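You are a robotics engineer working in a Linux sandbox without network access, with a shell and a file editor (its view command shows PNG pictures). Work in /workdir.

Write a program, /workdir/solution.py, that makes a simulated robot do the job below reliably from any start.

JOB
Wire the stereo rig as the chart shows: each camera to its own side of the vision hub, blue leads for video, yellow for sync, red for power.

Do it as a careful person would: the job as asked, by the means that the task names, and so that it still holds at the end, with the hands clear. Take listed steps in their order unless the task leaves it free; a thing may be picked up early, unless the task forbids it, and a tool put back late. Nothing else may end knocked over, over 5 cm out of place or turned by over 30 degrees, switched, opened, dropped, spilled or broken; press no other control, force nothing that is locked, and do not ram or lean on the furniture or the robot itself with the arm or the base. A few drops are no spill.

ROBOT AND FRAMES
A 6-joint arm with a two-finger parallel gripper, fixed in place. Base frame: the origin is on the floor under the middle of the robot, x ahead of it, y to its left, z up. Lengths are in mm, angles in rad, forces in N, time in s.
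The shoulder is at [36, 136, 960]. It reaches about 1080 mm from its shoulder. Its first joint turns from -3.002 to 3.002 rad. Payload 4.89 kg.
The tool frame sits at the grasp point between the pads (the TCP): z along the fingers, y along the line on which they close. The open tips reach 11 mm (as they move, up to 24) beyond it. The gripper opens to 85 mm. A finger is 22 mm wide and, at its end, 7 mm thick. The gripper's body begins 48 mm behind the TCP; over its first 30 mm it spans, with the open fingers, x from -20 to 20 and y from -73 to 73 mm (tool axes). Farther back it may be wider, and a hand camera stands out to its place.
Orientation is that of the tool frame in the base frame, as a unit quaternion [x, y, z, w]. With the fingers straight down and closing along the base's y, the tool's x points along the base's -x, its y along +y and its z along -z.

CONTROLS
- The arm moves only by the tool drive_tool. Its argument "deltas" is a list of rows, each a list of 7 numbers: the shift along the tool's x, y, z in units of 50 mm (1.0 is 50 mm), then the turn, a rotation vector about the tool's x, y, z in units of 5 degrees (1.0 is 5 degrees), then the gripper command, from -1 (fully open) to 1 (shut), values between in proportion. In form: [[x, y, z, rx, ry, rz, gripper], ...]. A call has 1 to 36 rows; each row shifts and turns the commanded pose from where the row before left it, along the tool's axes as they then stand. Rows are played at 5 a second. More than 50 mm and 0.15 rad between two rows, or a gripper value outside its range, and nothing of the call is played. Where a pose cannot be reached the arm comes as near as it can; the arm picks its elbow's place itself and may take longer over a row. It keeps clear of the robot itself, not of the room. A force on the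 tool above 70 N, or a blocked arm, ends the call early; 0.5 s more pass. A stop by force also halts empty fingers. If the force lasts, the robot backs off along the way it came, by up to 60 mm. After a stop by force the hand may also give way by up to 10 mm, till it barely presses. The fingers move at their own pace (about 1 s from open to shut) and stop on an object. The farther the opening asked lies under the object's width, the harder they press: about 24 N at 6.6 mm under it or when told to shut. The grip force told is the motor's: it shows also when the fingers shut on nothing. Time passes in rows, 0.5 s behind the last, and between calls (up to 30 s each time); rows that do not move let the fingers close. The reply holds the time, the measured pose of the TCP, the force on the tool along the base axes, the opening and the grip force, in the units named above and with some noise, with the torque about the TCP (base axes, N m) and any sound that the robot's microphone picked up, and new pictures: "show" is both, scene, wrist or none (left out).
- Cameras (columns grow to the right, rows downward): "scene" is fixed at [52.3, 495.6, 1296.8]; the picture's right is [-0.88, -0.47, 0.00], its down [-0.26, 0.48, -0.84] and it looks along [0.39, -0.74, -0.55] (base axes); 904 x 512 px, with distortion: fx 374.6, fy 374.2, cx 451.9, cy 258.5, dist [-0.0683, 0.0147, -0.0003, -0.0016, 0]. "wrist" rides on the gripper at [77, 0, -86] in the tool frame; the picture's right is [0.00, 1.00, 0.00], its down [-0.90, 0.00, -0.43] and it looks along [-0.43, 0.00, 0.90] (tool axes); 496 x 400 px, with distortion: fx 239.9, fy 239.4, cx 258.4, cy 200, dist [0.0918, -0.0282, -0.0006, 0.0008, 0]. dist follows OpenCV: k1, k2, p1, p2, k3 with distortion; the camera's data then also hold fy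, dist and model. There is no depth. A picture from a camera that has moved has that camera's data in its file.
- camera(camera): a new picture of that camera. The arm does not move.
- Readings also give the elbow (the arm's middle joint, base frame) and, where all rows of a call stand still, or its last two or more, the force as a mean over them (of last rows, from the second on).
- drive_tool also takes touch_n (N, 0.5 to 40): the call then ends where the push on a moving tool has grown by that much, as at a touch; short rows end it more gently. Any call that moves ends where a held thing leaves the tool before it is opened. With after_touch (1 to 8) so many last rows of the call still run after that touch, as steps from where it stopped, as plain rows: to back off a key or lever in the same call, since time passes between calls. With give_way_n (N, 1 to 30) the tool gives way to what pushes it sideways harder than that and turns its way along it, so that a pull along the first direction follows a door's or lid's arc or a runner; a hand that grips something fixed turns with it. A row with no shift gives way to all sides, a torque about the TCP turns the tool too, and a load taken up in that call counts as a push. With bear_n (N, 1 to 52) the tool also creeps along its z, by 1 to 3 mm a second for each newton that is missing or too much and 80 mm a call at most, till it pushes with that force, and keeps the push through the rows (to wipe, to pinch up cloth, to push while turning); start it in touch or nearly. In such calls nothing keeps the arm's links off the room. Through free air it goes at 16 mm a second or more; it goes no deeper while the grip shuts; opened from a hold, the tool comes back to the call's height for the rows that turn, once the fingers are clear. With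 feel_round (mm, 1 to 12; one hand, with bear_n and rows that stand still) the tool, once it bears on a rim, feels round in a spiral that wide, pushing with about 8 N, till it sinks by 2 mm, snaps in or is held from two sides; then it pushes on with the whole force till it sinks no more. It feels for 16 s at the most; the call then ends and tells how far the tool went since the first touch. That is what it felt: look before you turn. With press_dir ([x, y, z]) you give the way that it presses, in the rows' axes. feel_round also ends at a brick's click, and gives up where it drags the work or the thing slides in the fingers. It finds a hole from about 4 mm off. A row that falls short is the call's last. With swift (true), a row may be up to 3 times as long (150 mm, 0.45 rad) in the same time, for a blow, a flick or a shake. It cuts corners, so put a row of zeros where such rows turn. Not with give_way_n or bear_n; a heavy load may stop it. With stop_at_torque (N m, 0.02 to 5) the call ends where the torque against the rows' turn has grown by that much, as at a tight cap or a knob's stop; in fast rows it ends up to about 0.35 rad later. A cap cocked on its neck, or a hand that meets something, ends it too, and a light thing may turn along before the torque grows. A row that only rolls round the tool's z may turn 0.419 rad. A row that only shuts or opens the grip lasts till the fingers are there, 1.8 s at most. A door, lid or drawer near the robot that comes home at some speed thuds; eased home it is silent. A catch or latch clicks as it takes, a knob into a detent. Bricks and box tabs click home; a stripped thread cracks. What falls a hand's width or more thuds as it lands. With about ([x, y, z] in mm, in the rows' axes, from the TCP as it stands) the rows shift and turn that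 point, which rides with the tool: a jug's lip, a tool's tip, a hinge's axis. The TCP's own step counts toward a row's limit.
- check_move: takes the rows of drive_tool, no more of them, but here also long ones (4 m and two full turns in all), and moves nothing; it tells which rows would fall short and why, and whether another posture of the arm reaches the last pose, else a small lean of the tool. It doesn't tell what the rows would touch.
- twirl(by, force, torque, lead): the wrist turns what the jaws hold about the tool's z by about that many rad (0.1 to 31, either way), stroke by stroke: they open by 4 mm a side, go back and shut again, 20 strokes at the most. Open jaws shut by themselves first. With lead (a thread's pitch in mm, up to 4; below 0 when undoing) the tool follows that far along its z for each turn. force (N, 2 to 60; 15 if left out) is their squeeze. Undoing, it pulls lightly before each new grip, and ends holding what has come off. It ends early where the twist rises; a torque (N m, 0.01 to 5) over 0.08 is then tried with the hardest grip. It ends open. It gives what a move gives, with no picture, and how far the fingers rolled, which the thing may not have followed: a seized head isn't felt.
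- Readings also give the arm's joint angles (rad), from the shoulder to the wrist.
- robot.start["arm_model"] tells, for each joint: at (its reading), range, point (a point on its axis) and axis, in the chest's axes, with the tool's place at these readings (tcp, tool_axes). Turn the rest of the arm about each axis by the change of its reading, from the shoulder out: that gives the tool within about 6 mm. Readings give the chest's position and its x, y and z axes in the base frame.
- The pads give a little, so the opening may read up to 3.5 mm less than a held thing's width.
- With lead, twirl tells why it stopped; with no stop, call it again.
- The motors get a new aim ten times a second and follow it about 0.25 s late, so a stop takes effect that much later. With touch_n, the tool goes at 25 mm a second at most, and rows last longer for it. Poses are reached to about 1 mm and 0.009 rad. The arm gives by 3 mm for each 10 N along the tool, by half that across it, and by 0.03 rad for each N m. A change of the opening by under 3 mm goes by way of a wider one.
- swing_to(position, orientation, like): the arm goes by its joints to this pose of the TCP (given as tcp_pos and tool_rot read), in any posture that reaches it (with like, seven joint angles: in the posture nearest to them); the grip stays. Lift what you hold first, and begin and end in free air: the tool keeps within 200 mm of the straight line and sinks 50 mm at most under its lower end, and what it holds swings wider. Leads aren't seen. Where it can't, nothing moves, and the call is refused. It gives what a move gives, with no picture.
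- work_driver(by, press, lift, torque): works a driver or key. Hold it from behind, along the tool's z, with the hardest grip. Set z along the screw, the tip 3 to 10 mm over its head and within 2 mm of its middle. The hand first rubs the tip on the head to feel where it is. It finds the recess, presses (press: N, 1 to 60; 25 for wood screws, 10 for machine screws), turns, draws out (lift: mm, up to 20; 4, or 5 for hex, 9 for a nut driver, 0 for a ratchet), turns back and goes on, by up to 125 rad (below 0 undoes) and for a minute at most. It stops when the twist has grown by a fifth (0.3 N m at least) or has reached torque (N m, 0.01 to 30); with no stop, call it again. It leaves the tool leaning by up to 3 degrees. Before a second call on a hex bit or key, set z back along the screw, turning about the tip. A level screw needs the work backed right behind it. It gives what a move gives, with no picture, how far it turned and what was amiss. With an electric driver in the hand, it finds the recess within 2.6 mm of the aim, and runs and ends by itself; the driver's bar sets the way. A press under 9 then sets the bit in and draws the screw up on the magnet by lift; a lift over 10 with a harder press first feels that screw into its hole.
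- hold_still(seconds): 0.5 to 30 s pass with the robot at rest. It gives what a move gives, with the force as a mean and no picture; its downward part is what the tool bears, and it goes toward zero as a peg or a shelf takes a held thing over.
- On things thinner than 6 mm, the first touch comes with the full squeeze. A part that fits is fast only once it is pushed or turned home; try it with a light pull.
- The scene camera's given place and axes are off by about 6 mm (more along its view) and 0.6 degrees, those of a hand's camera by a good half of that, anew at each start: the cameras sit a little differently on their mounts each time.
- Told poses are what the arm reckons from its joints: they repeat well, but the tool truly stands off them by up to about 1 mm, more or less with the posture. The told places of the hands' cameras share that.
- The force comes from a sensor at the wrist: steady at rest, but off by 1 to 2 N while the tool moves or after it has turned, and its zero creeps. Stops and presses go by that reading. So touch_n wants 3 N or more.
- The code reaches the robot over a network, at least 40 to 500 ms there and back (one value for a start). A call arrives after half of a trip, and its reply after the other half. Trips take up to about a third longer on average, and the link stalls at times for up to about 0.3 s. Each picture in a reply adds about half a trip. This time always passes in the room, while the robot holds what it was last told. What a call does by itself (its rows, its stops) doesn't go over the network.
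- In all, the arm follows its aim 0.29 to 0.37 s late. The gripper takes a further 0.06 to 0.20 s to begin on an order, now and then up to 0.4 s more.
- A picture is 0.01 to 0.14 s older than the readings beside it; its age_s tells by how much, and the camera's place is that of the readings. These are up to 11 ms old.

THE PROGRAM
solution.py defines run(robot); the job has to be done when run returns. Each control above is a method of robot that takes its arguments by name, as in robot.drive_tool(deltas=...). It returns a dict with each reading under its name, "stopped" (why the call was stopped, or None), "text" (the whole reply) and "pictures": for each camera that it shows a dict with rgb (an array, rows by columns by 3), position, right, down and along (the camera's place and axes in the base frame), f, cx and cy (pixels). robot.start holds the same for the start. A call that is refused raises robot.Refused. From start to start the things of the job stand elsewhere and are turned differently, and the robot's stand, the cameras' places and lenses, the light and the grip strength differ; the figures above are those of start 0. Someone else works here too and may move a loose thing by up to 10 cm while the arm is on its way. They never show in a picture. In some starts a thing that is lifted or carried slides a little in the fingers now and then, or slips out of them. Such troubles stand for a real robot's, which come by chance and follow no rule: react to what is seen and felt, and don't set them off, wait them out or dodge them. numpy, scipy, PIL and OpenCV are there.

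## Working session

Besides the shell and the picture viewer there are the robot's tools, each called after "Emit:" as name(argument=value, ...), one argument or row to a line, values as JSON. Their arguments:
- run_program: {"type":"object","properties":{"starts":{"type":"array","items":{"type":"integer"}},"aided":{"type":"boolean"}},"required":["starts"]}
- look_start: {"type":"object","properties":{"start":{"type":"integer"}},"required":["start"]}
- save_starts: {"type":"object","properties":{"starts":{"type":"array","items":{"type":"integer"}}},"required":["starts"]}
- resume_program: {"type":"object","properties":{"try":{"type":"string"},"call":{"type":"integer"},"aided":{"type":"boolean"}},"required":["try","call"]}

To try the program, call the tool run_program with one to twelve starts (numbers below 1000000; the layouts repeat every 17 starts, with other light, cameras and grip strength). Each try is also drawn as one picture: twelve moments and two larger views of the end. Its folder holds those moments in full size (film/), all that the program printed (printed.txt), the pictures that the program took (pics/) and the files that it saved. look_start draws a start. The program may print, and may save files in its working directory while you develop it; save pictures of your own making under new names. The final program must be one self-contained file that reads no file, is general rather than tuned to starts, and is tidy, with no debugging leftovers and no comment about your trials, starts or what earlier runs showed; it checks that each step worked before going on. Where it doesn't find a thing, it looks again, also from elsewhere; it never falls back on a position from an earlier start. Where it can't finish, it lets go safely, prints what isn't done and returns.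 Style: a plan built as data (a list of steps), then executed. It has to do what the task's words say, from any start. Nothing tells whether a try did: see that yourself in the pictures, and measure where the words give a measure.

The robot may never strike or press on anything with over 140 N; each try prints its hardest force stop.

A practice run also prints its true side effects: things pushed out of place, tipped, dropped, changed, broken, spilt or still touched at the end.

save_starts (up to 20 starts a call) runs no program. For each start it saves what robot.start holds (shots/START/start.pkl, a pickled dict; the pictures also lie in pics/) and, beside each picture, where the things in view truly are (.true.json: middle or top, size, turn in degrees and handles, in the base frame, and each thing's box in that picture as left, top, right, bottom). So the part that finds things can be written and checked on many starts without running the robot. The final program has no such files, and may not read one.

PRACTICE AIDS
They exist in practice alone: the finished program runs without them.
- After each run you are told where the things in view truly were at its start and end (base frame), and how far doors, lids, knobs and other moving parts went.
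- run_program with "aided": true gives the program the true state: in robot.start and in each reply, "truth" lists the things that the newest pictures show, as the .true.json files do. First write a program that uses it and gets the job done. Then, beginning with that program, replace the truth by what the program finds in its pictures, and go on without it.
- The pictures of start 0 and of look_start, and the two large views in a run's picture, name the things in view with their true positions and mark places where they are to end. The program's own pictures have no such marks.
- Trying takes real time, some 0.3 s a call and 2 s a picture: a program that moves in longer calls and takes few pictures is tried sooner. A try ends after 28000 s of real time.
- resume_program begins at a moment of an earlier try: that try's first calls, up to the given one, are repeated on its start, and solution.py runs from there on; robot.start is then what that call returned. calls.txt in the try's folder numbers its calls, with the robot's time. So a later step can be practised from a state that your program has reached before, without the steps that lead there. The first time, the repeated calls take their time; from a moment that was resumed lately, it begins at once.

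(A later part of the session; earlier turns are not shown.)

```bash
cd /workdir && ls && wc -l src/*.py
```

```text
dev
pics
runs
shots
solution.py
src
start0
   72 src/a_head.py
  156 src/b_shapes.py
  143 src/c_view.py
  277 src/d_map.py
  124 src/e_arm.py
  209 src/f_plan.py
  348 src/g_work.py
 1329 total
```

```bash
cd /workdir && cat src/a_head.py src/b_shapes.py src/c_view.py
```

```text
"""Wire the stereo rig: six leads, twelve plugs, each pushed in till it clicks.

Lengths are in mm, angles in rad, places in the base frame unless said otherwise.
"""
from dataclasses import dataclass, field

import cv2
import numpy as np
from scipy import ndimage, sparse
from scipy.optimize import least_squares
from scipy.sparse.csgraph import dijkstra
from scipy.spatial.transform import Rotation

# ---------------------------------------------------------------- the parts

COLOURS = ("blue", "yellow", "red")
SIDES = ("left", "right")
BENCH_HEIGHT = 740.0            # nominal; measured before anything is gripped
SOCKET_HEIGHT = 40.8            # above the bench
SQUARE = 14.0                   # half the side of a socket's coloured square
BODY, BOOT, RADIUS = 30.0, 8.0, 7.5
PIN = {"blue": 13.0, "yellow": 14.0, "red": 10.0}
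WIDTH = {"blue": 16.0, "yellow": 15.0, "red": 15.0}
CABLE = 310.0                   # from boot to boot, along the cable

# Each box: half width, depth, height, and its sockets as (side, colour, offset to the left).
BOXES = {
    "hub": (116.0, 75.0, 76.0, [("left", "blue", 90), ("left", "yellow", 55), ("left", "red", 20),
                                ("right", "red", -20), ("right", "yellow", -55), ("right", "blue", -90)]),
    "left camera": (56.0, 60.0, 76.0, [("left", "red", 35), ("left", "yellow", 0), ("left", "blue", -35)]),
    "right camera": (56.0, 60.0, 76.0, [("right", "blue", 35), ("right", "yellow", 0), ("right", "red", -35)]),
}
CAMERA_OFFSET = {"left camera": 235.0, "right camera": -235.0}    # roughly, from the hub's middle
UP = np.array([0.0, 0.0, 1.0])


class Trouble(Exception):
    """A step did not work out."""


# ---------------------------------------------------------------- geometry

def heading(yaw):
    return np.array([np.cos(yaw), np.sin(yaw), 0.0])


def bearing(vector):
    return float(np.arctan2(vector[1], vector[0]))


def wrap(angle):
    return (angle + np.pi) % (2 * np.pi) - np.pi


def turn(vector):
    return Rotation.from_rotvec(vector).as_matrix()


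def frame(yaw, pitch=0.0, roll=0.0):
    """Axes whose x points along yaw, raised by pitch."""
    return Rotation.from_euler("ZYX", [yaw, -pitch, roll]).as_matrix()


def tool_axes(yaw, tilt=0.0, roll=0.0):
    """Fingers down and tilted towards yaw, with the hand camera behind them."""
    return frame(yaw, 0.0, roll) @ frame(0.0, tilt) @ np.diag([-1.0, 1.0, -1.0])


def length(vector):
    return np.linalg.norm(vector, axis=-1)


def prism(outline, half_width):
    """Corners of a (y, z) outline drawn out along x."""
    return np.array([(x, y, z) for y, z in outline for x in (-half_width, half_width)], float)


def finger_tip(gap):
    """How far the finger tips reach beyond the TCP at this opening."""
    return np.sqrt(57.5 ** 2 - (gap / 2 - 5.7) ** 2) - 33.4


def gripper_parts(gap):
    """The gripper as convex parts in the tool frame."""
    h, tip = gap / 2, finger_tip(gap)
    knuckle = (60 + 0.1 * gap, -63 - 0.28 * gap)
    finger = [
        prism([(h, tip), (h + 7.5, tip), (h + 8.5, tip - 38), (h, tip - 38)], 11.0),
        prism([(h + 8, tip - 16), (h + 15, tip - 26), (h + 16, tip - 50), (h + 1, tip - 50)], 11.0),
        prism([(h + 8, tip - 38), (h + 30, tip - 45), (h + 30, tip - 57), (h + 8, tip - 51)], 12.0),
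        prism([(h + 30, tip - 46), (knuckle[0] + 4, knuckle[1] + 3), (knuckle[0] - 8, knuckle[1] - 7),
               (h + 20, tip - 55)], 12.0),
        prism([(h + 2, tip - 39), (h + 14, tip - 40), (20, -80), (7, -78)], 19.5),
    ]
    return finger + [part * [1, -1, 1] for part in finger]


def hand_points(gap, between=(0.2, 0.4, 0.6, 0.8)):
    """Points all over the outside of the hand, its camera and the wrist, in the tool frame."""
    parts = gripper_parts(gap) + [
        prism([(-45, -72), (45, -72), (45, -200), (-45, -200)], 42.0),
        prism([(-22, -76), (22, -76), (22, -122), (-22, -122)], 24.0) + [85, 0, 0],
    ]
    points = []
    for corners in parts:
        first, second = np.triu_indices(len(corners), 1)
        points += [corners] + [corners[first] * (1 - t) + corners[second] * t for t in between]
    return np.vstack(points)


def plug_parts(colour):
    """Body and boot as convex parts. The origin is the middle of the body's front, x is along the pin."""
    angles = np.linspace(0, 2 * np.pi, 16, endpoint=False)

    def ring(x, radius):
        return np.c_[np.full(16, x), radius * np.cos(angles), radius * np.sin(angles)]

    if colour == "blue":
        half = np.array([BODY, WIDTH[colour], 2 * RADIUS]) / 2
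        signs = prism([(-1, -1), (-1, 1), (1, -1), (1, 1)], 1)
        body = np.vstack([signs * (half - 0.8 * (1 - axis)) for axis in np.eye(3)]) - [BODY / 2, 0, 0]
    else:
        body = np.vstack([ring(0, RADIUS - 0.8), ring(-0.8, RADIUS), ring(0.8 - BODY, RADIUS),
                          ring(-BODY, RADIUS - 0.8)])
    return [body, np.vstack([ring(2 - BODY, 4.4), ring(-BODY - BOOT - 2, 2.5)])]


PLUG_PARTS = {colour: plug_parts(colour) for colour in COLOURS}


@dataclass(eq=False)
class Box:
    """The hub or a camera. Its origin is the middle of its row of sockets; x points into it."""
    name: str
    origin: np.ndarray
    yaw: float

    @property
    def axes(self):
        return frame(self.yaw)

    @property
    def layout(self):
        return BOXES[self.name][3]

    def at(self, offset):
        return self.origin + offset * heading(self.yaw + np.pi / 2)

    def bounds(self):
        half, depth, height, _ = BOXES[self.name]
        return np.array([0, -half, -SOCKET_HEIGHT]), np.array([depth, half, height - SOCKET_HEIGHT])

    def corners(self):
        low, high = self.bounds()
        signs = prism([(-1, -1), (-1, 1), (1, -1), (1, 1)], 1)
        return self.origin + ((low + high) / 2 + signs * (high - low) / 2) @ self.axes.T

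    def distance(self, points):
        """Signed distance to the housing and to the screwed-down tabs at its ends."""
        local = (points - self.origin) @ self.axes
        low, high = self.bounds()
        tabs = low + [5, -22, 0], np.array([high[0] - 5, high[1] + 22, low[2] + 5])
        beyond = [np.maximum(start - local, local - stop) for start, stop in ((low, high), tabs)]
        return np.minimum(*(length(np.maximum(by, 0)) + np.minimum(by.max(axis=-1), 0) for by in beyond))


@dataclass(eq=False)
class Socket:
    box: Box
    side: str
    colour: str
    offset: float
    filled: bool = False

    @property
    def mouth(self):
        return self.box.at(self.offset)

    def seated_plug(self):
        return Plug(self.colour, self.mouth, self.box.axes, self)

    def __str__(self):
        owner = f"hub's {self.side}" if self.box.name == "hub" else f"{self.box.name}'s"
        return f"the {owner} {self.colour} socket"


@dataclass(eq=False)
class Plug:
    colour: str
    front: np.ndarray
    axes: np.ndarray
    socket: Socket = None

    @property
    def yaw(self):
        return bearing(self.axes[:, 0])

    def behind(self, distance):
        return self.front - distance * self.axes[:, 0]

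    @property
    def middle(self):
        return self.behind(BODY / 2)

    @property
    def tail(self):
        return self.behind(BODY + BOOT)

    def parts(self):
        return [self.front + part @ self.axes.T for part in PLUG_PARTS[self.colour]]

    def footprint(self):
        body = [(x, y, 0) for x in np.arange(-BODY, 1, 2) for y in np.linspace(-RADIUS, RADIUS, 9)]
        pin = [(x, y, 0) for x in np.arange(2, PIN[self.colour] + 1, 2) for y in (-3, 0, 3)]
        return self.front + np.array(body + pin) @ self.axes.T

    def moved(self, change):
        """Shifted and turned about its middle, in its own axes."""
        axes = self.axes @ turn(change[3:])
        return Plug(self.colour, self.middle + self.axes @ change[:3] + axes[:, 0] * BODY / 2, axes, self.socket)

    def seen_from(self, origin, axes):
        return Plug(self.colour, (self.front - origin) @ axes, axes.T @ self.axes)

    def carried_by(self, origin, axes):
        return Plug(self.colour, origin + axes @ self.front, axes @ self.axes)


# ---------------------------------------------------------------- pictures

class View:
    """A picture with its camera, and how much each pixel looks blue, yellow or red."""

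    def __init__(self, picture, mount=np.zeros(6), tint=np.ones(3)):
        self.told = (np.array(picture["position"], float),
                     np.array([picture["right"], picture["down"], picture["along"]], float).T)
        self.remount(mount)
        self.focal = np.array([picture["f"], picture.get("fy", picture["f"])])
        self.centre = np.array([picture["cx"], picture["cy"]])
        self.dist = np.array(picture.get("dist", np.zeros(5)), float)
        self.rgb = (np.asarray(picture["rgb"]) * tint).astype(np.float32)
        self.size = np.array(self.rgb.shape[1::-1])
        self.hidden = np.zeros(self.rgb.shape[:2], np.float32)
        red, green, blue = self.rgb.transpose(2, 0, 1)
        self.chroma = {"blue": blue - red, "yellow": green - blue, "red": red - green}
        brightness = self.rgb.max(axis=2) + 15
        halfway = {"blue": 0.19, "yellow": 0.30, "red": 0.31}
        self.soft = {colour: np.clip(0.5 + (self.chroma[colour] / brightness - halfway[colour]) / 0.22, 0, 1)
                     for colour in COLOURS}

    def remount(self, mount):
        """Correct the told camera pose by a shift and a turn in the camera's own axes."""
        self.position = self.told[0] + self.told[1] @ mount[:3]
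        self.axes = self.told[1] @ turn(mount[3:])

    def project(self, points):
        local = (points - self.position) @ self.axes
        depth = np.maximum(local[..., 2], 1e-3)
        x, y = local[..., 0] / depth, local[..., 1] / depth
        shrink = 1 / np.maximum(1, np.hypot(x, y) / 1.8)     # the lens model folds back far outside the picture
        x, y = x * shrink, y * shrink
        r2 = x * x + y * y
        k1, k2, p1, p2, k3 = self.dist
        radial = 1 + r2 * (k1 + r2 * (k2 + r2 * k3))
        return np.stack([x * radial + 2 * p1 * x * y + p2 * (r2 + 2 * x * x),
                         y * radial + p1 * (r2 + 2 * y * y) + 2 * p2 * x * y], -1) * self.focal + self.centre

    def on_level(self, pixels, height):
        """Where the rays of these pixels meet a level plane."""
        plain = (np.reshape(pixels, (-1, 1, 2)) - self.centre) / self.focal
        plain = cv2.undistortPoints(plain, np.eye(3), self.dist).reshape(-1, 2)
        rays = np.c_[plain, np.ones(len(plain))] @ self.axes.T
        return self.position + rays * (height - self.position[2]) / np.minimum(rays[:, 2:], -1e-3)

    def sampler(self, points):
        """A function that reads an image at a 2-D array of points."""
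        pixels = self.project(points).astype(np.float32)
        return lambda image, outside=0.0: cv2.remap(image, pixels, None, cv2.INTER_LINEAR, borderValue=outside)

    def outline(self, parts, margin):
        """Mask of convex parts, grown by so many pixels."""
        mask = np.zeros(self.hidden.shape, np.uint8)
        for part in parts:
            hull = cv2.convexHull(np.round(self.project(part)).astype(np.int32))
            cv2.fillConvexPoly(mask, hull, 1)
            if margin:
                cv2.polylines(mask, [hull], True, 1, 2 * margin)
        return mask.astype(np.float32)

    def hide(self, parts, margin):
        self.hidden = np.maximum(self.hidden, self.outline(parts, margin))


def match_box(view, name, height, near, reach, yaws):
    """The box's pose that best explains a row of coloured squares, and a score up to 1."""
    layout = BOXES[name][3]
    offsets = np.array([offset for _, _, offset in layout], float)
    yellow = cv2.morphologyEx((view.soft["yellow"] > 0.5).astype(np.uint8), cv2.MORPH_OPEN, np.ones((3, 3)))
    blobs = cv2.connectedComponentsWithStats(yellow)[3][1:]
    anchors = view.on_level(blobs, height) if len(blobs) else np.zeros((0, 3))
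    poses = [(anchor - offset * heading(yaw + np.pi / 2), yaw)
             for anchor in anchors[length(anchors[:, :2] - near[:2]) < reach]
             for _, colour, offset in layout if colour == "yellow" for yaw in yaws(anchor)]
    if not poses:
        return None, 0.0
    origins = np.array([origin for origin, _ in poses])[:, None]
    lefts = np.array([heading(yaw + np.pi / 2) for _, yaw in poses])[:, None]

    def mean_at(image, offset, spots):
        spots = np.array(spots, float)
        return view.sampler(origins + lefts * (offset + spots[:, :1]) + UP * spots[:, 1:])(image).mean(axis=1)

    inside = [(y, z) for y in (-10, 0, 10) for z in (-10, 0, 10) if y or z]
    outside = [(y, z) for y in (-8, 8) for z in (-22, 22)]
    scores = np.array([mean_at(view.soft[colour], offset, inside) - mean_at(view.soft[colour], offset, outside)
                       for (_, colour, _), offset in zip(layout, offsets)])
    scores = 0.7 * scores.mean(axis=0) + 0.3 * scores.min(axis=0)
    best = int(np.argmax(scores))
    return Box(name, *poses[best]), float(scores[best])


def match_hub(view, height):
    """The hub, anywhere within reach and roughly facing the robot."""
    return match_box(view, "hub", height, np.zeros(3), 1120.0,
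                     lambda anchor: bearing(anchor) + np.radians(np.arange(-45, 46, 1.5)))


def square_pixel(view, socket):
    """The pixel at the middle of a socket's coloured square, or None if that isn't seen whole."""
    sight = socket.mouth - view.position
    if sight @ heading(socket.box.yaw) < 0.45 * length(sight):
        return None
    step = 0.5
    across, up = np.meshgrid(*[np.arange(-28, 28.1, step)] * 2)
    points = socket.mouth + across[..., None] * socket.box.axes[:, 1] + up[..., None] * UP
    read = view.sampler(points)
    labels, _ = ndimage.label(ndimage.binary_opening(read(view.soft[socket.colour]) > 0.4, iterations=3))
    central = labels[(np.abs(across) < SQUARE) & (np.abs(up) < SQUARE) & (labels > 0)]
    if not len(central):
        return None
    blob = labels == np.bincount(central).argmax()
    whole = ndimage.binary_fill_holes(blob)
    around = ndimage.binary_dilation(whole, iterations=5)
    chroma = read(view.chroma[socket.colour])
    weight = np.clip((chroma / np.median(chroma[blob]) - 0.25) / 0.5, 0, 1) * around
    weight[ndimage.binary_erosion(whole, iterations=6)] = 1
    rim = (np.abs(across) > 27) | (np.abs(up) > 27)
    area = weight.sum() * step ** 2 / (2 * SQUARE) ** 2
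    if not 0.85 < area < 1.15 or (whole & rim).any() or read(view.hidden, 1.0)[around].max() > 0.5:
        return None
    return view.project(np.tensordot(weight, points, 2) / weight.sum())


def adjust_rig(boxes, sightings):
    """Fit the boxes' poses and the hand camera's mounting to the squares seen. Gives (mounting, error)."""
    first = np.r_[np.zeros(6), boxes[0].origin[2], np.ravel([(*box.origin[:2], box.yaw) for box in boxes])]
    spread = np.r_[[3.0] * 3, [0.006] * 3, 20.0, [30.0, 30.0, 0.2] * len(boxes)]

    def misfit(values):
        for box, (x, y, yaw) in zip(boxes, values[7:].reshape(-1, 3)):
            box.origin, box.yaw = np.array([x, y, values[6]]), yaw
        errors = []
        for view, sockets, pixels in sightings:
            view.remount(values[:6])
            errors.append((view.project(np.array([socket.mouth for socket in sockets])) - pixels).ravel())
        return np.concatenate([0.4 * (values - first) / spread] + errors)

    values = least_squares(misfit, first, x_scale=spread, loss="soft_l1", f_scale=0.7).x
    return values[:6], float(np.median(np.abs(misfit(values)[len(first):])))
```

```bash
cd /workdir && cat src/d_map.py src/e_arm.py
```

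```text
# ---------------------------------------------------------------- plugs and leads in the pictures

def outline_distance(view, parts, pixels):
    """Signed distance, in pixels, to the outline of convex parts."""
    distances = []
    for part in parts:
        corners = view.project(part)
        hull = corners[cv2.convexHull(corners.astype(np.float32), returnPoints=False).ravel()]
        edges = np.roll(hull, -1, axis=0) - hull
        normals = np.c_[edges[:, 1], -edges[:, 0]] / np.maximum(length(edges), 1e-9)[:, None]
        distances.append((pixels @ normals.T - (hull * normals).sum(axis=1)).max(axis=1))
    return np.min(distances, axis=0)


def fit_plug(plug, views, spread, rounds=(1.6, 0.6)):
    """Fit a plug's outline to the pictures. Gives the plug and the share of its outline that is off.

    spread tells how far it may shift and turn along its own axes; a zero holds that value fixed.
    """
    spread = np.array(spread, float)
    free = spread > 0
    change, off = np.zeros(6), 1.0
    for blur in rounds:
        evidence = []
        for view in views:
            parts = plug.moved(change).parts()
            corners = view.project(np.vstack(parts))
            low = np.maximum(corners.min(axis=0) - 8, 0).astype(int)
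            high = np.minimum(corners.max(axis=0) + 9, view.size).astype(int)
            if (high <= low).any():
                continue
            pixels = np.mgrid[low[0]:high[0], low[1]:high[1]].reshape(2, -1).T
            keep = np.abs(outline_distance(view, parts[:1], pixels)) < 1.5 + 3 * blur
            pixels = pixels[keep & (view.hidden[pixels[:, 1], pixels[:, 0]] < 0.5)]
            own = view.soft[plug.colour][pixels[:, 1], pixels[:, 0]]
            others = sum(view.soft[colour][pixels[:, 1], pixels[:, 0]] for colour in COLOURS) - own
            evidence.append((view, pixels[others < 0.3], own[others < 0.3]))
        if sum(len(own) for _, _, own in evidence) < 40:
            return plug, 1.0

        def misfit(values):
            change[free] = values
            parts = plug.moved(change).parts()
            return np.concatenate([values / spread[free]] + [
                0.5 - 0.5 * np.tanh(outline_distance(view, parts, pixels) / blur) - own
                for view, pixels, own in evidence])

        best = least_squares(misfit, change[free], x_scale=spread[free], loss="soft_l1", f_scale=0.5,
                             max_nfev=20, ftol=1e-4).x
        off = float(np.mean(np.abs(misfit(best)[free.sum():]) > 0.7))
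    return plug.moved(change), off


def spot_plugs(view, colour, level, zone):
    """Rough poses of the plugs that lie on the bench in this picture, with scores up to 1."""
    own = view.soft[colour] * (1 - view.hidden)
    thickness = cv2.distanceTransform((own > 0.5).astype(np.uint8), cv2.DIST_L2, 5)
    rows, columns = np.nonzero((thickness > 2.5) & (thickness >= ndimage.maximum_filter(thickness, 3) - 0.5))
    if not len(rows):
        return []
    spots = view.on_level(np.c_[columns, rows], level + RADIUS)
    scale = (spots - view.position) @ view.axes[:, 2] / view.focal[0]
    spots = spots[(thickness[rows, columns] * scale > 5.5) & zone(spots)]
    spots = spots[np.unique(np.round(spots / 1.5), axis=0, return_index=True)[1]][:4000]
    if not len(spots):
        return []
    body = [(x, y, 0) for x in (-12, -6, 0, 6, 12) for y in (-5, 0, 5)]
    cord = [(x, 0, 0) for x in (-20, -23, -26, -29, -32)]
    around = [(x, y, 0) for x in (-10, 0, 10) for y in (-14, 14)] + [(-25, y, 0) for y in (-8, 8)]
    ahead = [(x, y, 0) for x in (23, 27) for y in (-3, 0, 3)]
    yaws = np.radians(np.arange(0, 360, 5))
    scores = np.array([sum(weight * view.sampler(spots[:, None] + np.array(samples) @ frame(yaw).T)(own).mean(axis=1)
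                           for samples, weight in ((body, 0.7), (cord, 0.3), (around, -0.3), (ahead, -0.2)))
                       for yaw in yaws])
    found = []
    for index in np.argsort(-scores.max(axis=0)):
        score, yaw = scores[:, index].max(), yaws[scores[:, index].argmax()]
        taken = any((np.abs((spots[index] - plug.middle) @ plug.axes)[:2] < (28, 12)).all() for plug, _ in found)
        if score > 0.6 and not taken:
            found.append((Plug(colour, spots[index] + heading(yaw) * BODY / 2, frame(yaw)), score))
    return found[:7]


@dataclass(eq=False)
class Lead:
    """Two plugs, loose or seated, and the cable's course from the first to the second."""
    colour: str
    ends: list
    course: np.ndarray
    side: str = None

    def mate(self, plug):
        return self.ends[1] if plug is self.ends[0] else self.ends[0]

    def course_from(self, plug):
        return self.course if plug is self.ends[0] else self.course[::-1]


class Rig:
    """The three boxes with their sockets, and the bench in front of them."""

    def __init__(self, boxes):
        self.boxes = boxes
        self.hub = boxes[0]
        self.sockets = [Socket(box, *entry) for box in boxes for entry in box.layout]

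    @property
    def level(self):
        return self.hub.origin[2] - SOCKET_HEIGHT

    def local(self, points):
        """(into the boxes, to the left, above the bench) from the hub's middle."""
        return (points - self.hub.origin) @ self.hub.axes + SOCKET_HEIGHT * UP

    def place(self, local):
        return self.hub.origin + (np.asarray(local, float) - SOCKET_HEIGHT * UP) @ self.hub.axes.T

    def in_front(self, points):
        local = self.local(points)
        return (local[..., 0] > -430) & (local[..., 0] < np.where(np.abs(local[..., 1]) < 310, 55, 150)) \
            & (np.abs(local[..., 1]) < 660)

    def pair(self, side, colour):
        """The hub's socket and the camera's socket that one lead joins."""
        return [socket for socket in self.sockets if (socket.side, socket.colour) == (side, colour)]

    def seated(self):
        return [socket.seated_plug() for socket in self.sockets if socket.filled]

    def mask(self, view):
        """Hide the boxes and the seated plugs, whose colours are not those of loose leads."""
        view.hide([box.corners() for box in self.boxes], 0)
        view.hide([plug.parts()[0] for plug in self.seated()], 2)
        return view

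    def clearance(self, points):
        """The distance from each point to the nearest box or seated plug."""
        distances = [box.distance(points) for box in self.boxes]
        for plug in self.seated():
            local = (points - plug.front) @ plug.axes
            local[..., 0] -= np.clip(local[..., 0], -BODY - BOOT - 10, 0)
            distances.append(length(local) - RADIUS)
        return np.min(distances, axis=0)


class Survey:
    """What lies on the bench, from a few pictures taken from above."""
    CELL = 2.0

    def __init__(self, rig, views):
        self.rig = rig
        ahead, left = np.meshgrid(np.arange(-430, 150, self.CELL), np.arange(-660, 660, self.CELL), indexing="ij")
        self.cells = rig.place(np.dstack([ahead, left, np.full(ahead.shape, 3.0)]))
        self.zone = rig.in_front(self.cells)
        self.slant = np.full(ahead.shape, np.inf)                # of the best look at each cell
        self.best = {colour: np.zeros(ahead.shape, np.float32) for colour in COLOURS}
        self.any = {colour: np.zeros(ahead.shape, np.float32) for colour in COLOURS}
        self.plugs, self.free = [], {}
        sighted = sorted((entry for view in views for entry in self.sight_plugs(view)), key=lambda entry: entry[0])
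        for _, plug in sighted:
            room = 4 - sum(other.colour == plug.colour for other in self.plugs + rig.seated())
            if room > 0 and not any(other.colour == plug.colour and length(other.middle - plug.middle) < 13
                                    for other in self.plugs):
                self.plugs.append(plug)
        for view in views:
            self.add(view)
        self.leads = [lead for colour in COLOURS for lead in self.trace(colour)]

    def sight_plugs(self, view):
        for colour in COLOURS:
            for rough, score in spot_plugs(view, colour, self.rig.level, self.rig.in_front):
                plug, off = fit_plug(rough, [view], [6, 6, 0, 0, 0, 0.3], rounds=(0.8,))
                covered = view.sampler(plug.parts()[0][None])(view.hidden, 1.0).mean()
                if off < 0.22 and covered < 0.4:
                    yield off + covered - 0.3 * score + length(plug.middle - view.position) / 3000, plug

    def add(self, view):
        """Enter the cables that a picture shows; the plugs' bodies are left out."""
        read = view.sampler(self.cells)
        seen = self.zone & (read(view.hidden, 1.0) < 0.5)
        sight = self.cells - view.position
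        slant = length(sight[..., :2]) / -sight[..., 2] - sight[..., 2] / 400
        better = seen & (slant <= self.slant)
        self.slant[better] = slant[better]
        for colour in COLOURS:
            bodies = view.outline([plug.parts()[0] for plug in self.plugs if plug.colour == colour], 2)
            self.any[colour] = np.maximum(self.any[colour], read(view.soft[colour]) * seen)
            self.best[colour][better] = read(view.soft[colour] * (1 - bodies))[better]

    def cell_of(self, point):
        index = np.round((self.rig.local(point)[..., :2] - (-430, -660)) / self.CELL).astype(int)
        return tuple(np.moveaxis(np.clip(index, 0, np.array(self.zone.shape) - 1), -1, 0))

    def trace(self, colour):
        """Pair up the plugs of one colour by following the cables between them."""
        ends = [plug for plug in self.plugs if plug.colour == colour]
        for side in SIDES:
            filled = [socket for socket in self.rig.pair(side, colour) if socket.filled]
            if len(filled) == 1:
                ends.append(filled[0].seated_plug())
        if len(ends) < 2:
            return []
        own = np.clip(self.any[colour] / 0.5, 0, 1)
        covered = np.isinf(self.slant) | ndimage.binary_dilation(
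            sum(self.any[other] for other in COLOURS if other != colour) > 0.3)
        toll = 1 + (1 - own) * np.where(covered, 2.0, 12.0)
        near = own > 0.5
        for end in ends:
            near[self.cell_of(end.tail)] = True
        near = ndimage.distance_transform_edt(~near) * self.CELL < 40
        node = np.full(near.shape, -1)
        node[near] = np.arange(near.sum())
        links = []
        for step in ((0, 1), (1, 0), (1, 1), (1, -1)):
            beside, toll_beside = (np.roll(grid, step, (0, 1)) for grid in (node, toll))
            both = near & (beside >= 0)
            both[[0, -1]] = both[:, [0, -1]] = False
            links.append(((toll + toll_beside)[both] * np.hypot(*step) * self.CELL / 2, node[both], beside[both]))
        weights, starts, stops = (np.concatenate(column) for column in zip(*links))
        tails = [node[self.cell_of(end.tail)] for end in ends]
        totals, previous = dijkstra(sparse.csr_matrix((weights, (starts, stops)), shape=(near.sum(),) * 2),
                                    directed=False, indices=tails, return_predecessors=True)
        points, options = self.cells[near], {}
        for i in range(len(ends)):
            for j in range(i):
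                if np.isinf(totals[i, tails[j]]) or (ends[i].socket and ends[j].socket):
                    continue
                nodes = [tails[j]]
                while nodes[-1] != tails[i]:
                    nodes.append(previous[i, nodes[-1]])
                course = ndimage.gaussian_filter1d(points[nodes], 2.0, axis=0, mode="nearest")
                gaps = totals[i, tails[j]] - length(np.diff(points[nodes], axis=0)).sum()
                doubt = gaps + 4 * max(0.0, abs(length(np.diff(course, axis=0)).sum() - CABLE) - 25)
                if doubt < 700:
                    options[i, j] = 700 - doubt, Lead(colour, [ends[j], ends[i]], course)
        choices = [[pair] for pair in options] + [[a, b] for a in options for b in options if len({*a, *b}) == 4]
        chosen = max(choices, key=lambda pairs: sum(options[pair][0] for pair in pairs), default=[])
        return [options[pair][1] for pair in chosen]

    def clutter(self, near, reach, but=None):
        """Points that cables and plugs take up around a place, and which of them are on cables of which colour."""
        row, column = self.cell_of(near)
        span = int(reach / self.CELL)
        window = np.s_[max(row - span, 0):row + span + 1, max(column - span, 0):column + span + 1]
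        groups = {colour: self.cells[window][self.best[colour][window] > 0.45] for colour in COLOURS}
        groups["plugs"] = np.vstack([np.zeros((0, 3))] + [
            plug.footprint() for plug in self.plugs
            if plug is not but and length(plug.middle - near) < reach + 30])
        return groups

    def free_around(self, lead):
        """For each cell, the distance to anything that is not part of this lead."""
        if lead not in self.free:
            own = np.zeros(self.zone.shape, bool)
            own[self.cell_of(np.vstack([lead.course] + [plug.footprint() for plug in lead.ends]))] = True
            own = ndimage.binary_dilation(own, iterations=4)
            taken = np.any([(self.best[colour] > 0.45) & ~(own & (colour == lead.colour)) for colour in COLOURS], 0)
            for plug in self.plugs:
                if plug not in lead.ends:
                    taken[self.cell_of(plug.footprint())] = True
            self.free[lead] = ndimage.distance_transform_edt(~taken) * self.CELL
        return self.free[lead]


def bench_edge(rig, views):
    """Where the bench top ends towards the robot, in the rig's frame."""
    ahead, left = np.meshgrid(np.arange(-60.0, -430, -2), np.arange(-400.0, 400, 8), indexing="ij")
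    points = rig.place(np.dstack([ahead, left, 0 * ahead]))
    bare = np.zeros(ahead.shape, bool)
    for view in views:
        read = view.sampler(points)
        seen, warmth = read(view.hidden, 1.0) < 0.5, read(view.chroma["yellow"])
        bare |= seen & (warmth > 0.5 * np.median(warmth[:40][seen[:40]]))
    ends = np.nonzero(bare.mean(axis=1) < 0.3)[0]
    return float(ahead[ends[0] if len(ends) else -1, 0])


# ---------------------------------------------------------------- the arm

class Arm:
    """Moves the tool along poses in the base frame and takes the hand camera's pictures."""
    OPEN = 85.0

    def __init__(self, robot):
        self.robot = robot
        self.reading = robot.start
        self.aim = self.pose                     # the pose last commanded
        self.gap = self.OPEN                     # the opening last commanded
        self.heard = ""
        self.mount, self.tint = np.zeros(6), np.ones(3)
        eye = View(robot.start["pictures"]["wrist"])
        self.eye = (eye.position - self.aim[0]) @ self.aim[1], self.aim[1].T @ eye.axes
        model = robot.start["arm_model"]
        points, axes = np.array(model["point"]), np.array(model["axis"])
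        self.pivot = np.array(robot.start["chest position"]) + points[0]
        self.span = length(points[3] - points[1] - axes[1] * ((points[3] - points[1]) @ axes[1]))
        self.span += length(points[4] - points[3])
        self.sideways = (points[5] - points[0]) @ axes[1]
        self.wrist = abs((points[6] - points[5]) @ axes[5])
        self.hand = (np.array(model["tcp"]) - points[5]) @ axes[6]

    @property
    def pose(self):
        return (np.array(self.reading["tcp_pos"], float),
                Rotation.from_quat(self.reading["tool_rot"]).as_matrix())

    @property
    def force(self):
        return np.array(self.reading["contact_force"], float)

    def reaches(self, position, axes, spare=12.0):
        """Whether the arm reaches this pose, elbow up and with the last joint inside its range."""
        centre = position - self.hand * axes[:, 2] - self.pivot
        radius = length(centre[:2])
        if radius < 290:
            return False
        hinge = heading(bearing(centre) - np.arcsin(self.sideways / radius) + np.pi / 2)
        link = np.cross(axes[:, 2], hinge)
        link /= length(link)
        stretch = length(centre - self.wrist * link - self.sideways * hinge)
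        return stretch < self.span - spare and -axes[:, 0] @ link > np.cos(2.85)

    def drive(self, rows, **options):
        """Play rows of (shift in mm, turn in rad) in the tool's axes. Gives why it stopped, or None."""
        grip = float(np.clip(1 - 2 * self.gap / self.OPEN, -1, 1))
        deltas = [[*map(float, row[:3] / 50), *map(float, np.degrees(row[3:]) / 5), grip] for row in rows]
        self.reading = self.robot.drive_tool(deltas=deltas, **options)
        self.heard += f" {self.reading.get('heard', '')}"
        position, axes = self.aim
        for row in rows:
            position, axes = position + axes @ row[:3], axes @ turn(row[3:])
        stopped = self.reading["stopped"]
        self.aim = self.pose if stopped or "bear_n" in options else (position, axes)
        return stopped

    def move(self, *poses, speed=220.0, rest=0, **options):
        """Go through the poses on straight lines, then stand for so many rows. Gives why it stopped."""
        rows = []
        position, axes = self.aim
        for goal, goal_axes in poses:
            twist = Rotation.from_matrix(axes.T @ goal_axes).as_rotvec()
            count = int(max(length(goal - position) / (speed / 5), length(twist) / 0.145)) + 1
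            rows += [np.r_[(goal - position) @ axes @ turn(twist * i / count), twist] / count for i in range(count)]
            position, axes = goal, goal_axes
        rows += [np.zeros(6)] * rest
        while len(rows) > 36:
            stopped = self.drive(rows[:30], **{key: value for key, value in options.items() if key != "show"})
            if stopped:
                return stopped
            rows = rows[30:]
        return self.drive(rows, **options)

    def travel(self, *poses, **options):
        """A move through free air, which has to arrive."""
        stopped = self.move(*poses, **options)
        (position, axes), (aimed, aimed_axes) = self.pose, self.aim
        twist = Rotation.from_matrix(aimed_axes.T @ axes).as_rotvec()
        if stopped or length(position - aimed) > 6 or length(twist) > 0.06:
            self.aim = position, axes
            raise Trouble(f"the arm did not arrive ({stopped})")
        trust = 0.3 if length(position - aimed) < 1.5 and length(twist) < 0.015 else 0.9
        self.aim = aimed + trust * (position - aimed), aimed_axes @ turn(trust * twist)

    def shift(self, vector, **options):
        return self.move((self.aim[0] + vector, self.aim[1]), **options)

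    def grip(self, gap):
        """Set the opening and give the one that was reached."""
        self.gap = gap
        self.drive([np.zeros(6)])
        return self.reading["finger_gap"]

    def route(self, position, axes, height):
        """Poses that lead to a pose by way of at least this height, turning the way the wrist can."""
        start, start_axes = self.aim
        lifted = np.r_[start[:2], max(start[2], height)]
        above = np.r_[position[:2], max(position[2], height)]
        poses = [(lifted, start_axes)] if lifted[2] > start[2] + 1 else []
        ahead = bearing((lifted + above) / 2 - self.pivot) - 0.17
        first, last = (wrap(bearing(a[:, 1]) - np.pi / 2 - ahead) for a in (start_axes, axes))
        if abs(last - first) > 2.0:
            poses.append(((lifted + above) / 2, tool_axes(ahead + (first + last) / 2, 0.2)))
        if above[2] > position[2] + 1:
            poses.append((above, axes))
        return poses + [(position, axes)]

    def look(self, *poses, rest=1, **options):
        """Travel through the poses and take a picture with the hand camera."""
        self.travel(*poses, rest=rest, show="wrist", **options)
        view = View(self.reading["pictures"]["wrist"], self.mount, self.tint)
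        position, axes = self.pose
        view.hide([position + part @ axes.T for part in gripper_parts(self.reading["finger_gap"])], 1)
        view.hidden[int(0.91 * view.size[1]):] = 1
        return view

    def aimed_at(self, target, axes, distance, below=0.0):
        """The pose that shows the target at this distance, this angle below the picture's middle."""
        sight = self.eye[1] @ [0, np.sin(below), np.cos(below)]
        return target - axes @ (self.eye[0] + distance * sight), axes
```

```bash
cd /workdir && cat src/f_plan.py
```

```text
# ---------------------------------------------------------------- where to take hold

TILTS = np.radians([12, 19, 26])
SKIM = 1.1                      # finger tips over the bench


@dataclass
class Grasp:
    position: np.ndarray
    axes: np.ndarray
    gap: float

    def backed_off(self, distance):
        return self.position - distance * self.axes[:, 2], self.axes


def holding(plug, tilt, grip, gap):
    """The grasp with the pads' middle so far behind the plug's front, as deep as the bench allows."""
    pitch = np.arcsin(plug.axes[2, 0])
    axes = tool_axes(plug.yaw, tilt + pitch)
    tip = plug.behind(grip) + UP * (SKIM - RADIUS + 11 * abs(np.sin(tilt + pitch)))
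    return Grasp(tip - finger_tip(WIDTH[plug.colour]) * axes[:, 2], axes, gap)


def offering(held, socket, distance):
    """The tool's pose that has the held plug in line with the socket, its front so far from the panel."""
    axes = socket.box.axes @ held.axes.T
    return socket.mouth - distance * socket.box.axes[:, 0] - axes @ held.front, axes


def arc_lengths(course):
    return np.r_[0, np.cumsum(length(np.diff(course, axis=0)))]


def trailing(course, plug, shifts):
    """Middles and yaws of a plug after the start of the course that leads to it went by each shift."""
    arcs = arc_lengths(course)
    if arcs[-1] < 50:
        return plug.middle + shifts, np.full(len(shifts), plug.yaw)
    flat = np.array([1.0, 1.0, 0.0])
    anchor = course[np.searchsorted(arcs, 35)]       # the stretch next to the fingers is stiff
    leash = max(0.92 * (arcs[-1] - 35) + BOOT + BODY / 2, length((plug.middle - anchor) * flat))
    middles = np.tile(plug.middle, (len(shifts), 1))
    for part in np.linspace(0, 1, 13)[1:]:
        lines = (middles - anchor - part * shifts) * flat
        middles -= lines * np.maximum(0, 1 - leash / length(lines))[:, None]
    kept = np.exp(-length(middles - plug.middle) / 25)[:, None]
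    pointing = kept * plug.axes[:, 0] + (1 - kept) * lines / length(lines)[:, None]
    return middles, np.arctan2(pointing[:, 1], pointing[:, 0])


class Planner:
    """Chooses grasps and small rearrangements for one survey of the bench."""

    def __init__(self, arm, survey, edge):
        self.arm, self.survey, self.rig, self.edge = arm, survey, survey.rig, edge

    def fits(self, grasp):
        """Whether the hand gets to this grasp without meeting a box or a seated plug."""
        points = hand_points(grasp.gap) @ grasp.axes.T
        poses = [grasp.backed_off(distance) for distance in (0, 20, 45, 75)]
        return (all(self.arm.reaches(*pose) for pose in poses)
                and self.rig.clearance(np.vstack([position + points for position, _ in poses])).min() > 2.0)

    def plug_grasp(self, plug, socket=None, tolerated=1):
        """A grasp of the plug that touches nothing else and also serves at the socket, or None."""
        clutter = self.survey.clutter(plug.middle, 50, but=plug)
        local = {name: (points - plug.front) @ frame(plug.yaw) for name, points in clutter.items()}
        own = local[plug.colour]
        local[plug.colour] = own[np.abs(own[:, 1]) > np.where(own[:, 0] < -BODY - 3, 7.0, 10.5)]
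        x, y, _ = np.vstack(list(local.values())).T
        for tilt in TILTS:
            for spare, grip in ((12, 17), (7, 17), (7, 20), (7, 15)):
                grasp = holding(plug, tilt, grip, WIDTH[plug.colour] + spare)
                in_the_way = (np.abs(x + grip) < 12) & (np.abs(y) < grasp.gap / 2 + 8.5)
                if in_the_way.sum() > tolerated or not self.fits(grasp):
                    continue
                if socket is None or self.arm.reaches(*offering(plug.seen_from(grasp.position, grasp.axes),
                                                                socket, -5.0)):
                    return grasp
        return None

    def cable_grasp(self, colour, point, direction):
        """A pinch of the cable at this point that touches nothing else, or None."""
        for name, points in self.survey.clutter(point, 40).items():
            x, y, _ = np.abs((points - point) @ frame(direction)).T
            if ((x < 14) & (y < 19) & ((y > 9) | (name != colour))).sum() > 1:
                return None
        for tilt in np.radians([0, 12, -12, 22]):
            for yaw in sorted(direction + np.radians([0, 180, 15, -15, 195, 165]),
                              key=lambda angle: abs(np.sin(angle - direction)) - 0.1 * np.cos(angle - bearing(point))):
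                axes = tool_axes(yaw, tilt)
                tip = np.r_[point[:2], self.rig.level + 0.3 + 11 * abs(np.sin(tilt))]
                grasp = Grasp(tip - finger_tip(10.0) * axes[:, 2], axes, 18.0)
                if self.fits(grasp):
                    return grasp
        return None

    def roominess(self, lead, middles, yaws):
        """How easy a plug of this lead would be to grip at each pose: above zero it should work."""
        plug = Plug(lead.colour, np.array([BODY / 2, 0, 0]), np.eye(3))
        grasp = holding(plug, TILTS[0], 17, 24.0)
        frames = Rotation.from_euler("z", yaws[:, None]).as_matrix()

        def placed(points):
            return middles[:, None] + np.einsum("nij,kj->nki", frames, np.array(points, float))

        hand = grasp.position + hand_points(grasp.gap, (0.5,)) @ grasp.axes.T
        hand = hand[hand[:, 2] < 90]
        hand = hand[np.unique(np.round(hand / 12), axis=0, return_index=True)[1]]
        to_boxes = self.rig.clearance(placed(np.vstack([hand, [30, 0, 0]]))).min(axis=1) - 8
        pads = placed([(x, y, 0) for x in (-12, -2, 8) for y in (-16, -6, 6, 16)])
        to_leads = self.survey.free_around(lead)[self.survey.cell_of(pads)].min(axis=1) - 7
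        to_edge = self.rig.local(middles)[:, 0] - self.edge - 25
        wrists = placed([grasp.position - self.arm.hand * grasp.axes[:, 2]])[:, 0] - self.arm.pivot
        to_limit = self.arm.span + self.arm.wrist - 10 - length(wrists)
        to_stop = 100 * (2.6 - np.abs(wrap(yaws - np.arctan2(wrists[:, 1], wrists[:, 0]) + 0.17)))
        return np.min([0.7 * to_boxes, to_leads, to_edge, to_limit, to_stop, np.full(len(yaws), 20)], axis=0)

    def socket_for(self, lead, plug):
        """The end nearer the hub's middle goes into the hub, the other into the camera."""
        hub, camera = self.rig.pair(lead.side, lead.colour)
        mate = lead.mate(plug)
        if mate.socket:
            return camera if mate.socket is hub else hub
        return camera if (plug.middle - mate.middle) @ (camera.mouth - hub.mouth) > 0 else hub

    def overlaid(self, lead, plug):
        """How much other loose leads weigh on the cable, most where it is near this plug."""
        course, load = lead.course_from(plug), 0.0
        for other in self.survey.leads:
            if other.colour == lead.colour:
                continue
            labels, count = ndimage.label(length(course[:, None] - other.course).min(axis=1) < 2.0)
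            for label in range(1, count + 1):
                cells = self.survey.cell_of(course[labels == label])
                if (self.survey.best[other.colour][cells] - self.survey.best[lead.colour][cells]).mean() > 0.1:
                    load += 1.1 - np.argmax(labels == label) / len(course)
        return load

    def openings(self, lead):
        """The plugs of this lead that can be plugged in at once, as (cost, plug, socket, grasp), best first."""
        found = []
        for plug in lead.ends:
            socket = None if plug.socket else self.socket_for(lead, plug)
            grasp = socket and self.plug_grasp(plug, socket)
            if not grasp:
                continue
            cost, mate = 100 * self.overlaid(lead, plug), lead.mate(plug)
            if not mate.socket:
                course = lead.course_from(plug)
                pull = (socket.seated_plug().behind(85) - plug.behind(73)) * [1, 1, 0]
                room = self.roominess(lead, *trailing(course, mate, pull[None]))[0]
                cost += 30 * (room < 0) - np.clip(room, -10, 10) + 8 * (socket.box is not self.rig.hub)
            found.append((cost, plug, socket, grasp))
        return sorted(found, key=lambda entry: entry[0])

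    def urgency(self, lead):
        """Low for the lead to do next: those near the boxes would be covered by finished ones."""
        local = self.rig.local(lead.course)
        distance = -np.average(local[:, 0], weights=np.where(np.abs(local[:, 1]) < 280, 1.0, 0.1))
        openings = self.openings(lead)
        begun = any(plug.socket for plug in lead.ends)
        return distance - 500 * begun + (openings[0][0] if openings else 70 if distance < 70 else 250)

    def freeing(self, lead, shunned):
        """A grasp on the lead and a shift of it that should leave a blocked plug in the clear, or None."""
        shifts = np.array([distance * heading(self.rig.hub.yaw + angle) for distance in (35, 60, 90, 125, 165)
                           for angle in np.radians(np.arange(0, 360, 22.5))])
        arcs = arc_lengths(lead.course)
        options = []
        for index in np.searchsorted(arcs, np.arange(22, arcs[-1] - 21, 12)):
            point = lead.course[index]
            stretches = list(zip(lead.ends, (lead.course[index::-1], lead.course[index:])))
            if any(plug.socket and arc_lengths(course)[-1] < 130 for plug, course in stretches):
                continue
            grasp = self.cable_grasp(lead.colour, point, bearing(lead.course[index + 4] - lead.course[index - 4]))
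            if grasp is None:
                continue
            allowed = self.rig.local(point + shifts)[:, 0] > self.edge + 30
            merit = -0.03 * length(shifts) - 15 * sum(length(point - spot) < 20 for spot in shunned)
            rooms = []
            for plug, course in stretches:
                leash = arc_lengths(course)[-1]
                if plug.socket:
                    allowed &= length(point + shifts - plug.tail) < max(0.85 * leash, length(point - plug.tail))
                    continue
                middles, yaws = trailing(course, plug, shifts)
                slack = np.maximum(0, length(point - plug.middle) - length(point + shifts - middles))
                rooms.append(self.roominess(lead, middles, yaws) - 0.03 * leash - 20 * slack / leash)
            merit += np.max(rooms, axis=0) + 0.5 * np.min(rooms, axis=0)
            options += [(value, point, grasp, shift) for value, shift in zip(merit[allowed], shifts[allowed])]
        for _, point, grasp, shift in sorted(options, key=lambda entry: -entry[0])[:150]:
            if all(self.fits(Grasp(grasp.position + part * shift, grasp.axes, grasp.gap))
                   for part in np.linspace(1, 0, int(length(shift) / 15), endpoint=False)):
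                return point, grasp, shift
        return None

    def resting_place(self, lead, plug):
        """A clear pose on the bench to put a held plug down at, within reach of its cable."""
        mate = lead.mate(plug)
        middles = self.rig.place([(x, y, RADIUS) for x in range(-220, -70, 10) for y in range(-460, 461, 10)])
        lines = middles - mate.behind(110 if mate.socket else BODY)
        yaws = np.arctan2(lines[:, 1], lines[:, 0])
        merit = self.roominess(lead, middles, yaws) - 0.08 * length(middles - plug.middle)
        best = np.argmax(merit - np.maximum(0, length(middles - mate.tail) - 0.88 * CABLE))
        return Plug(plug.colour, middles[best] + heading(yaws[best]) * BODY / 2, frame(yaws[best]))
```

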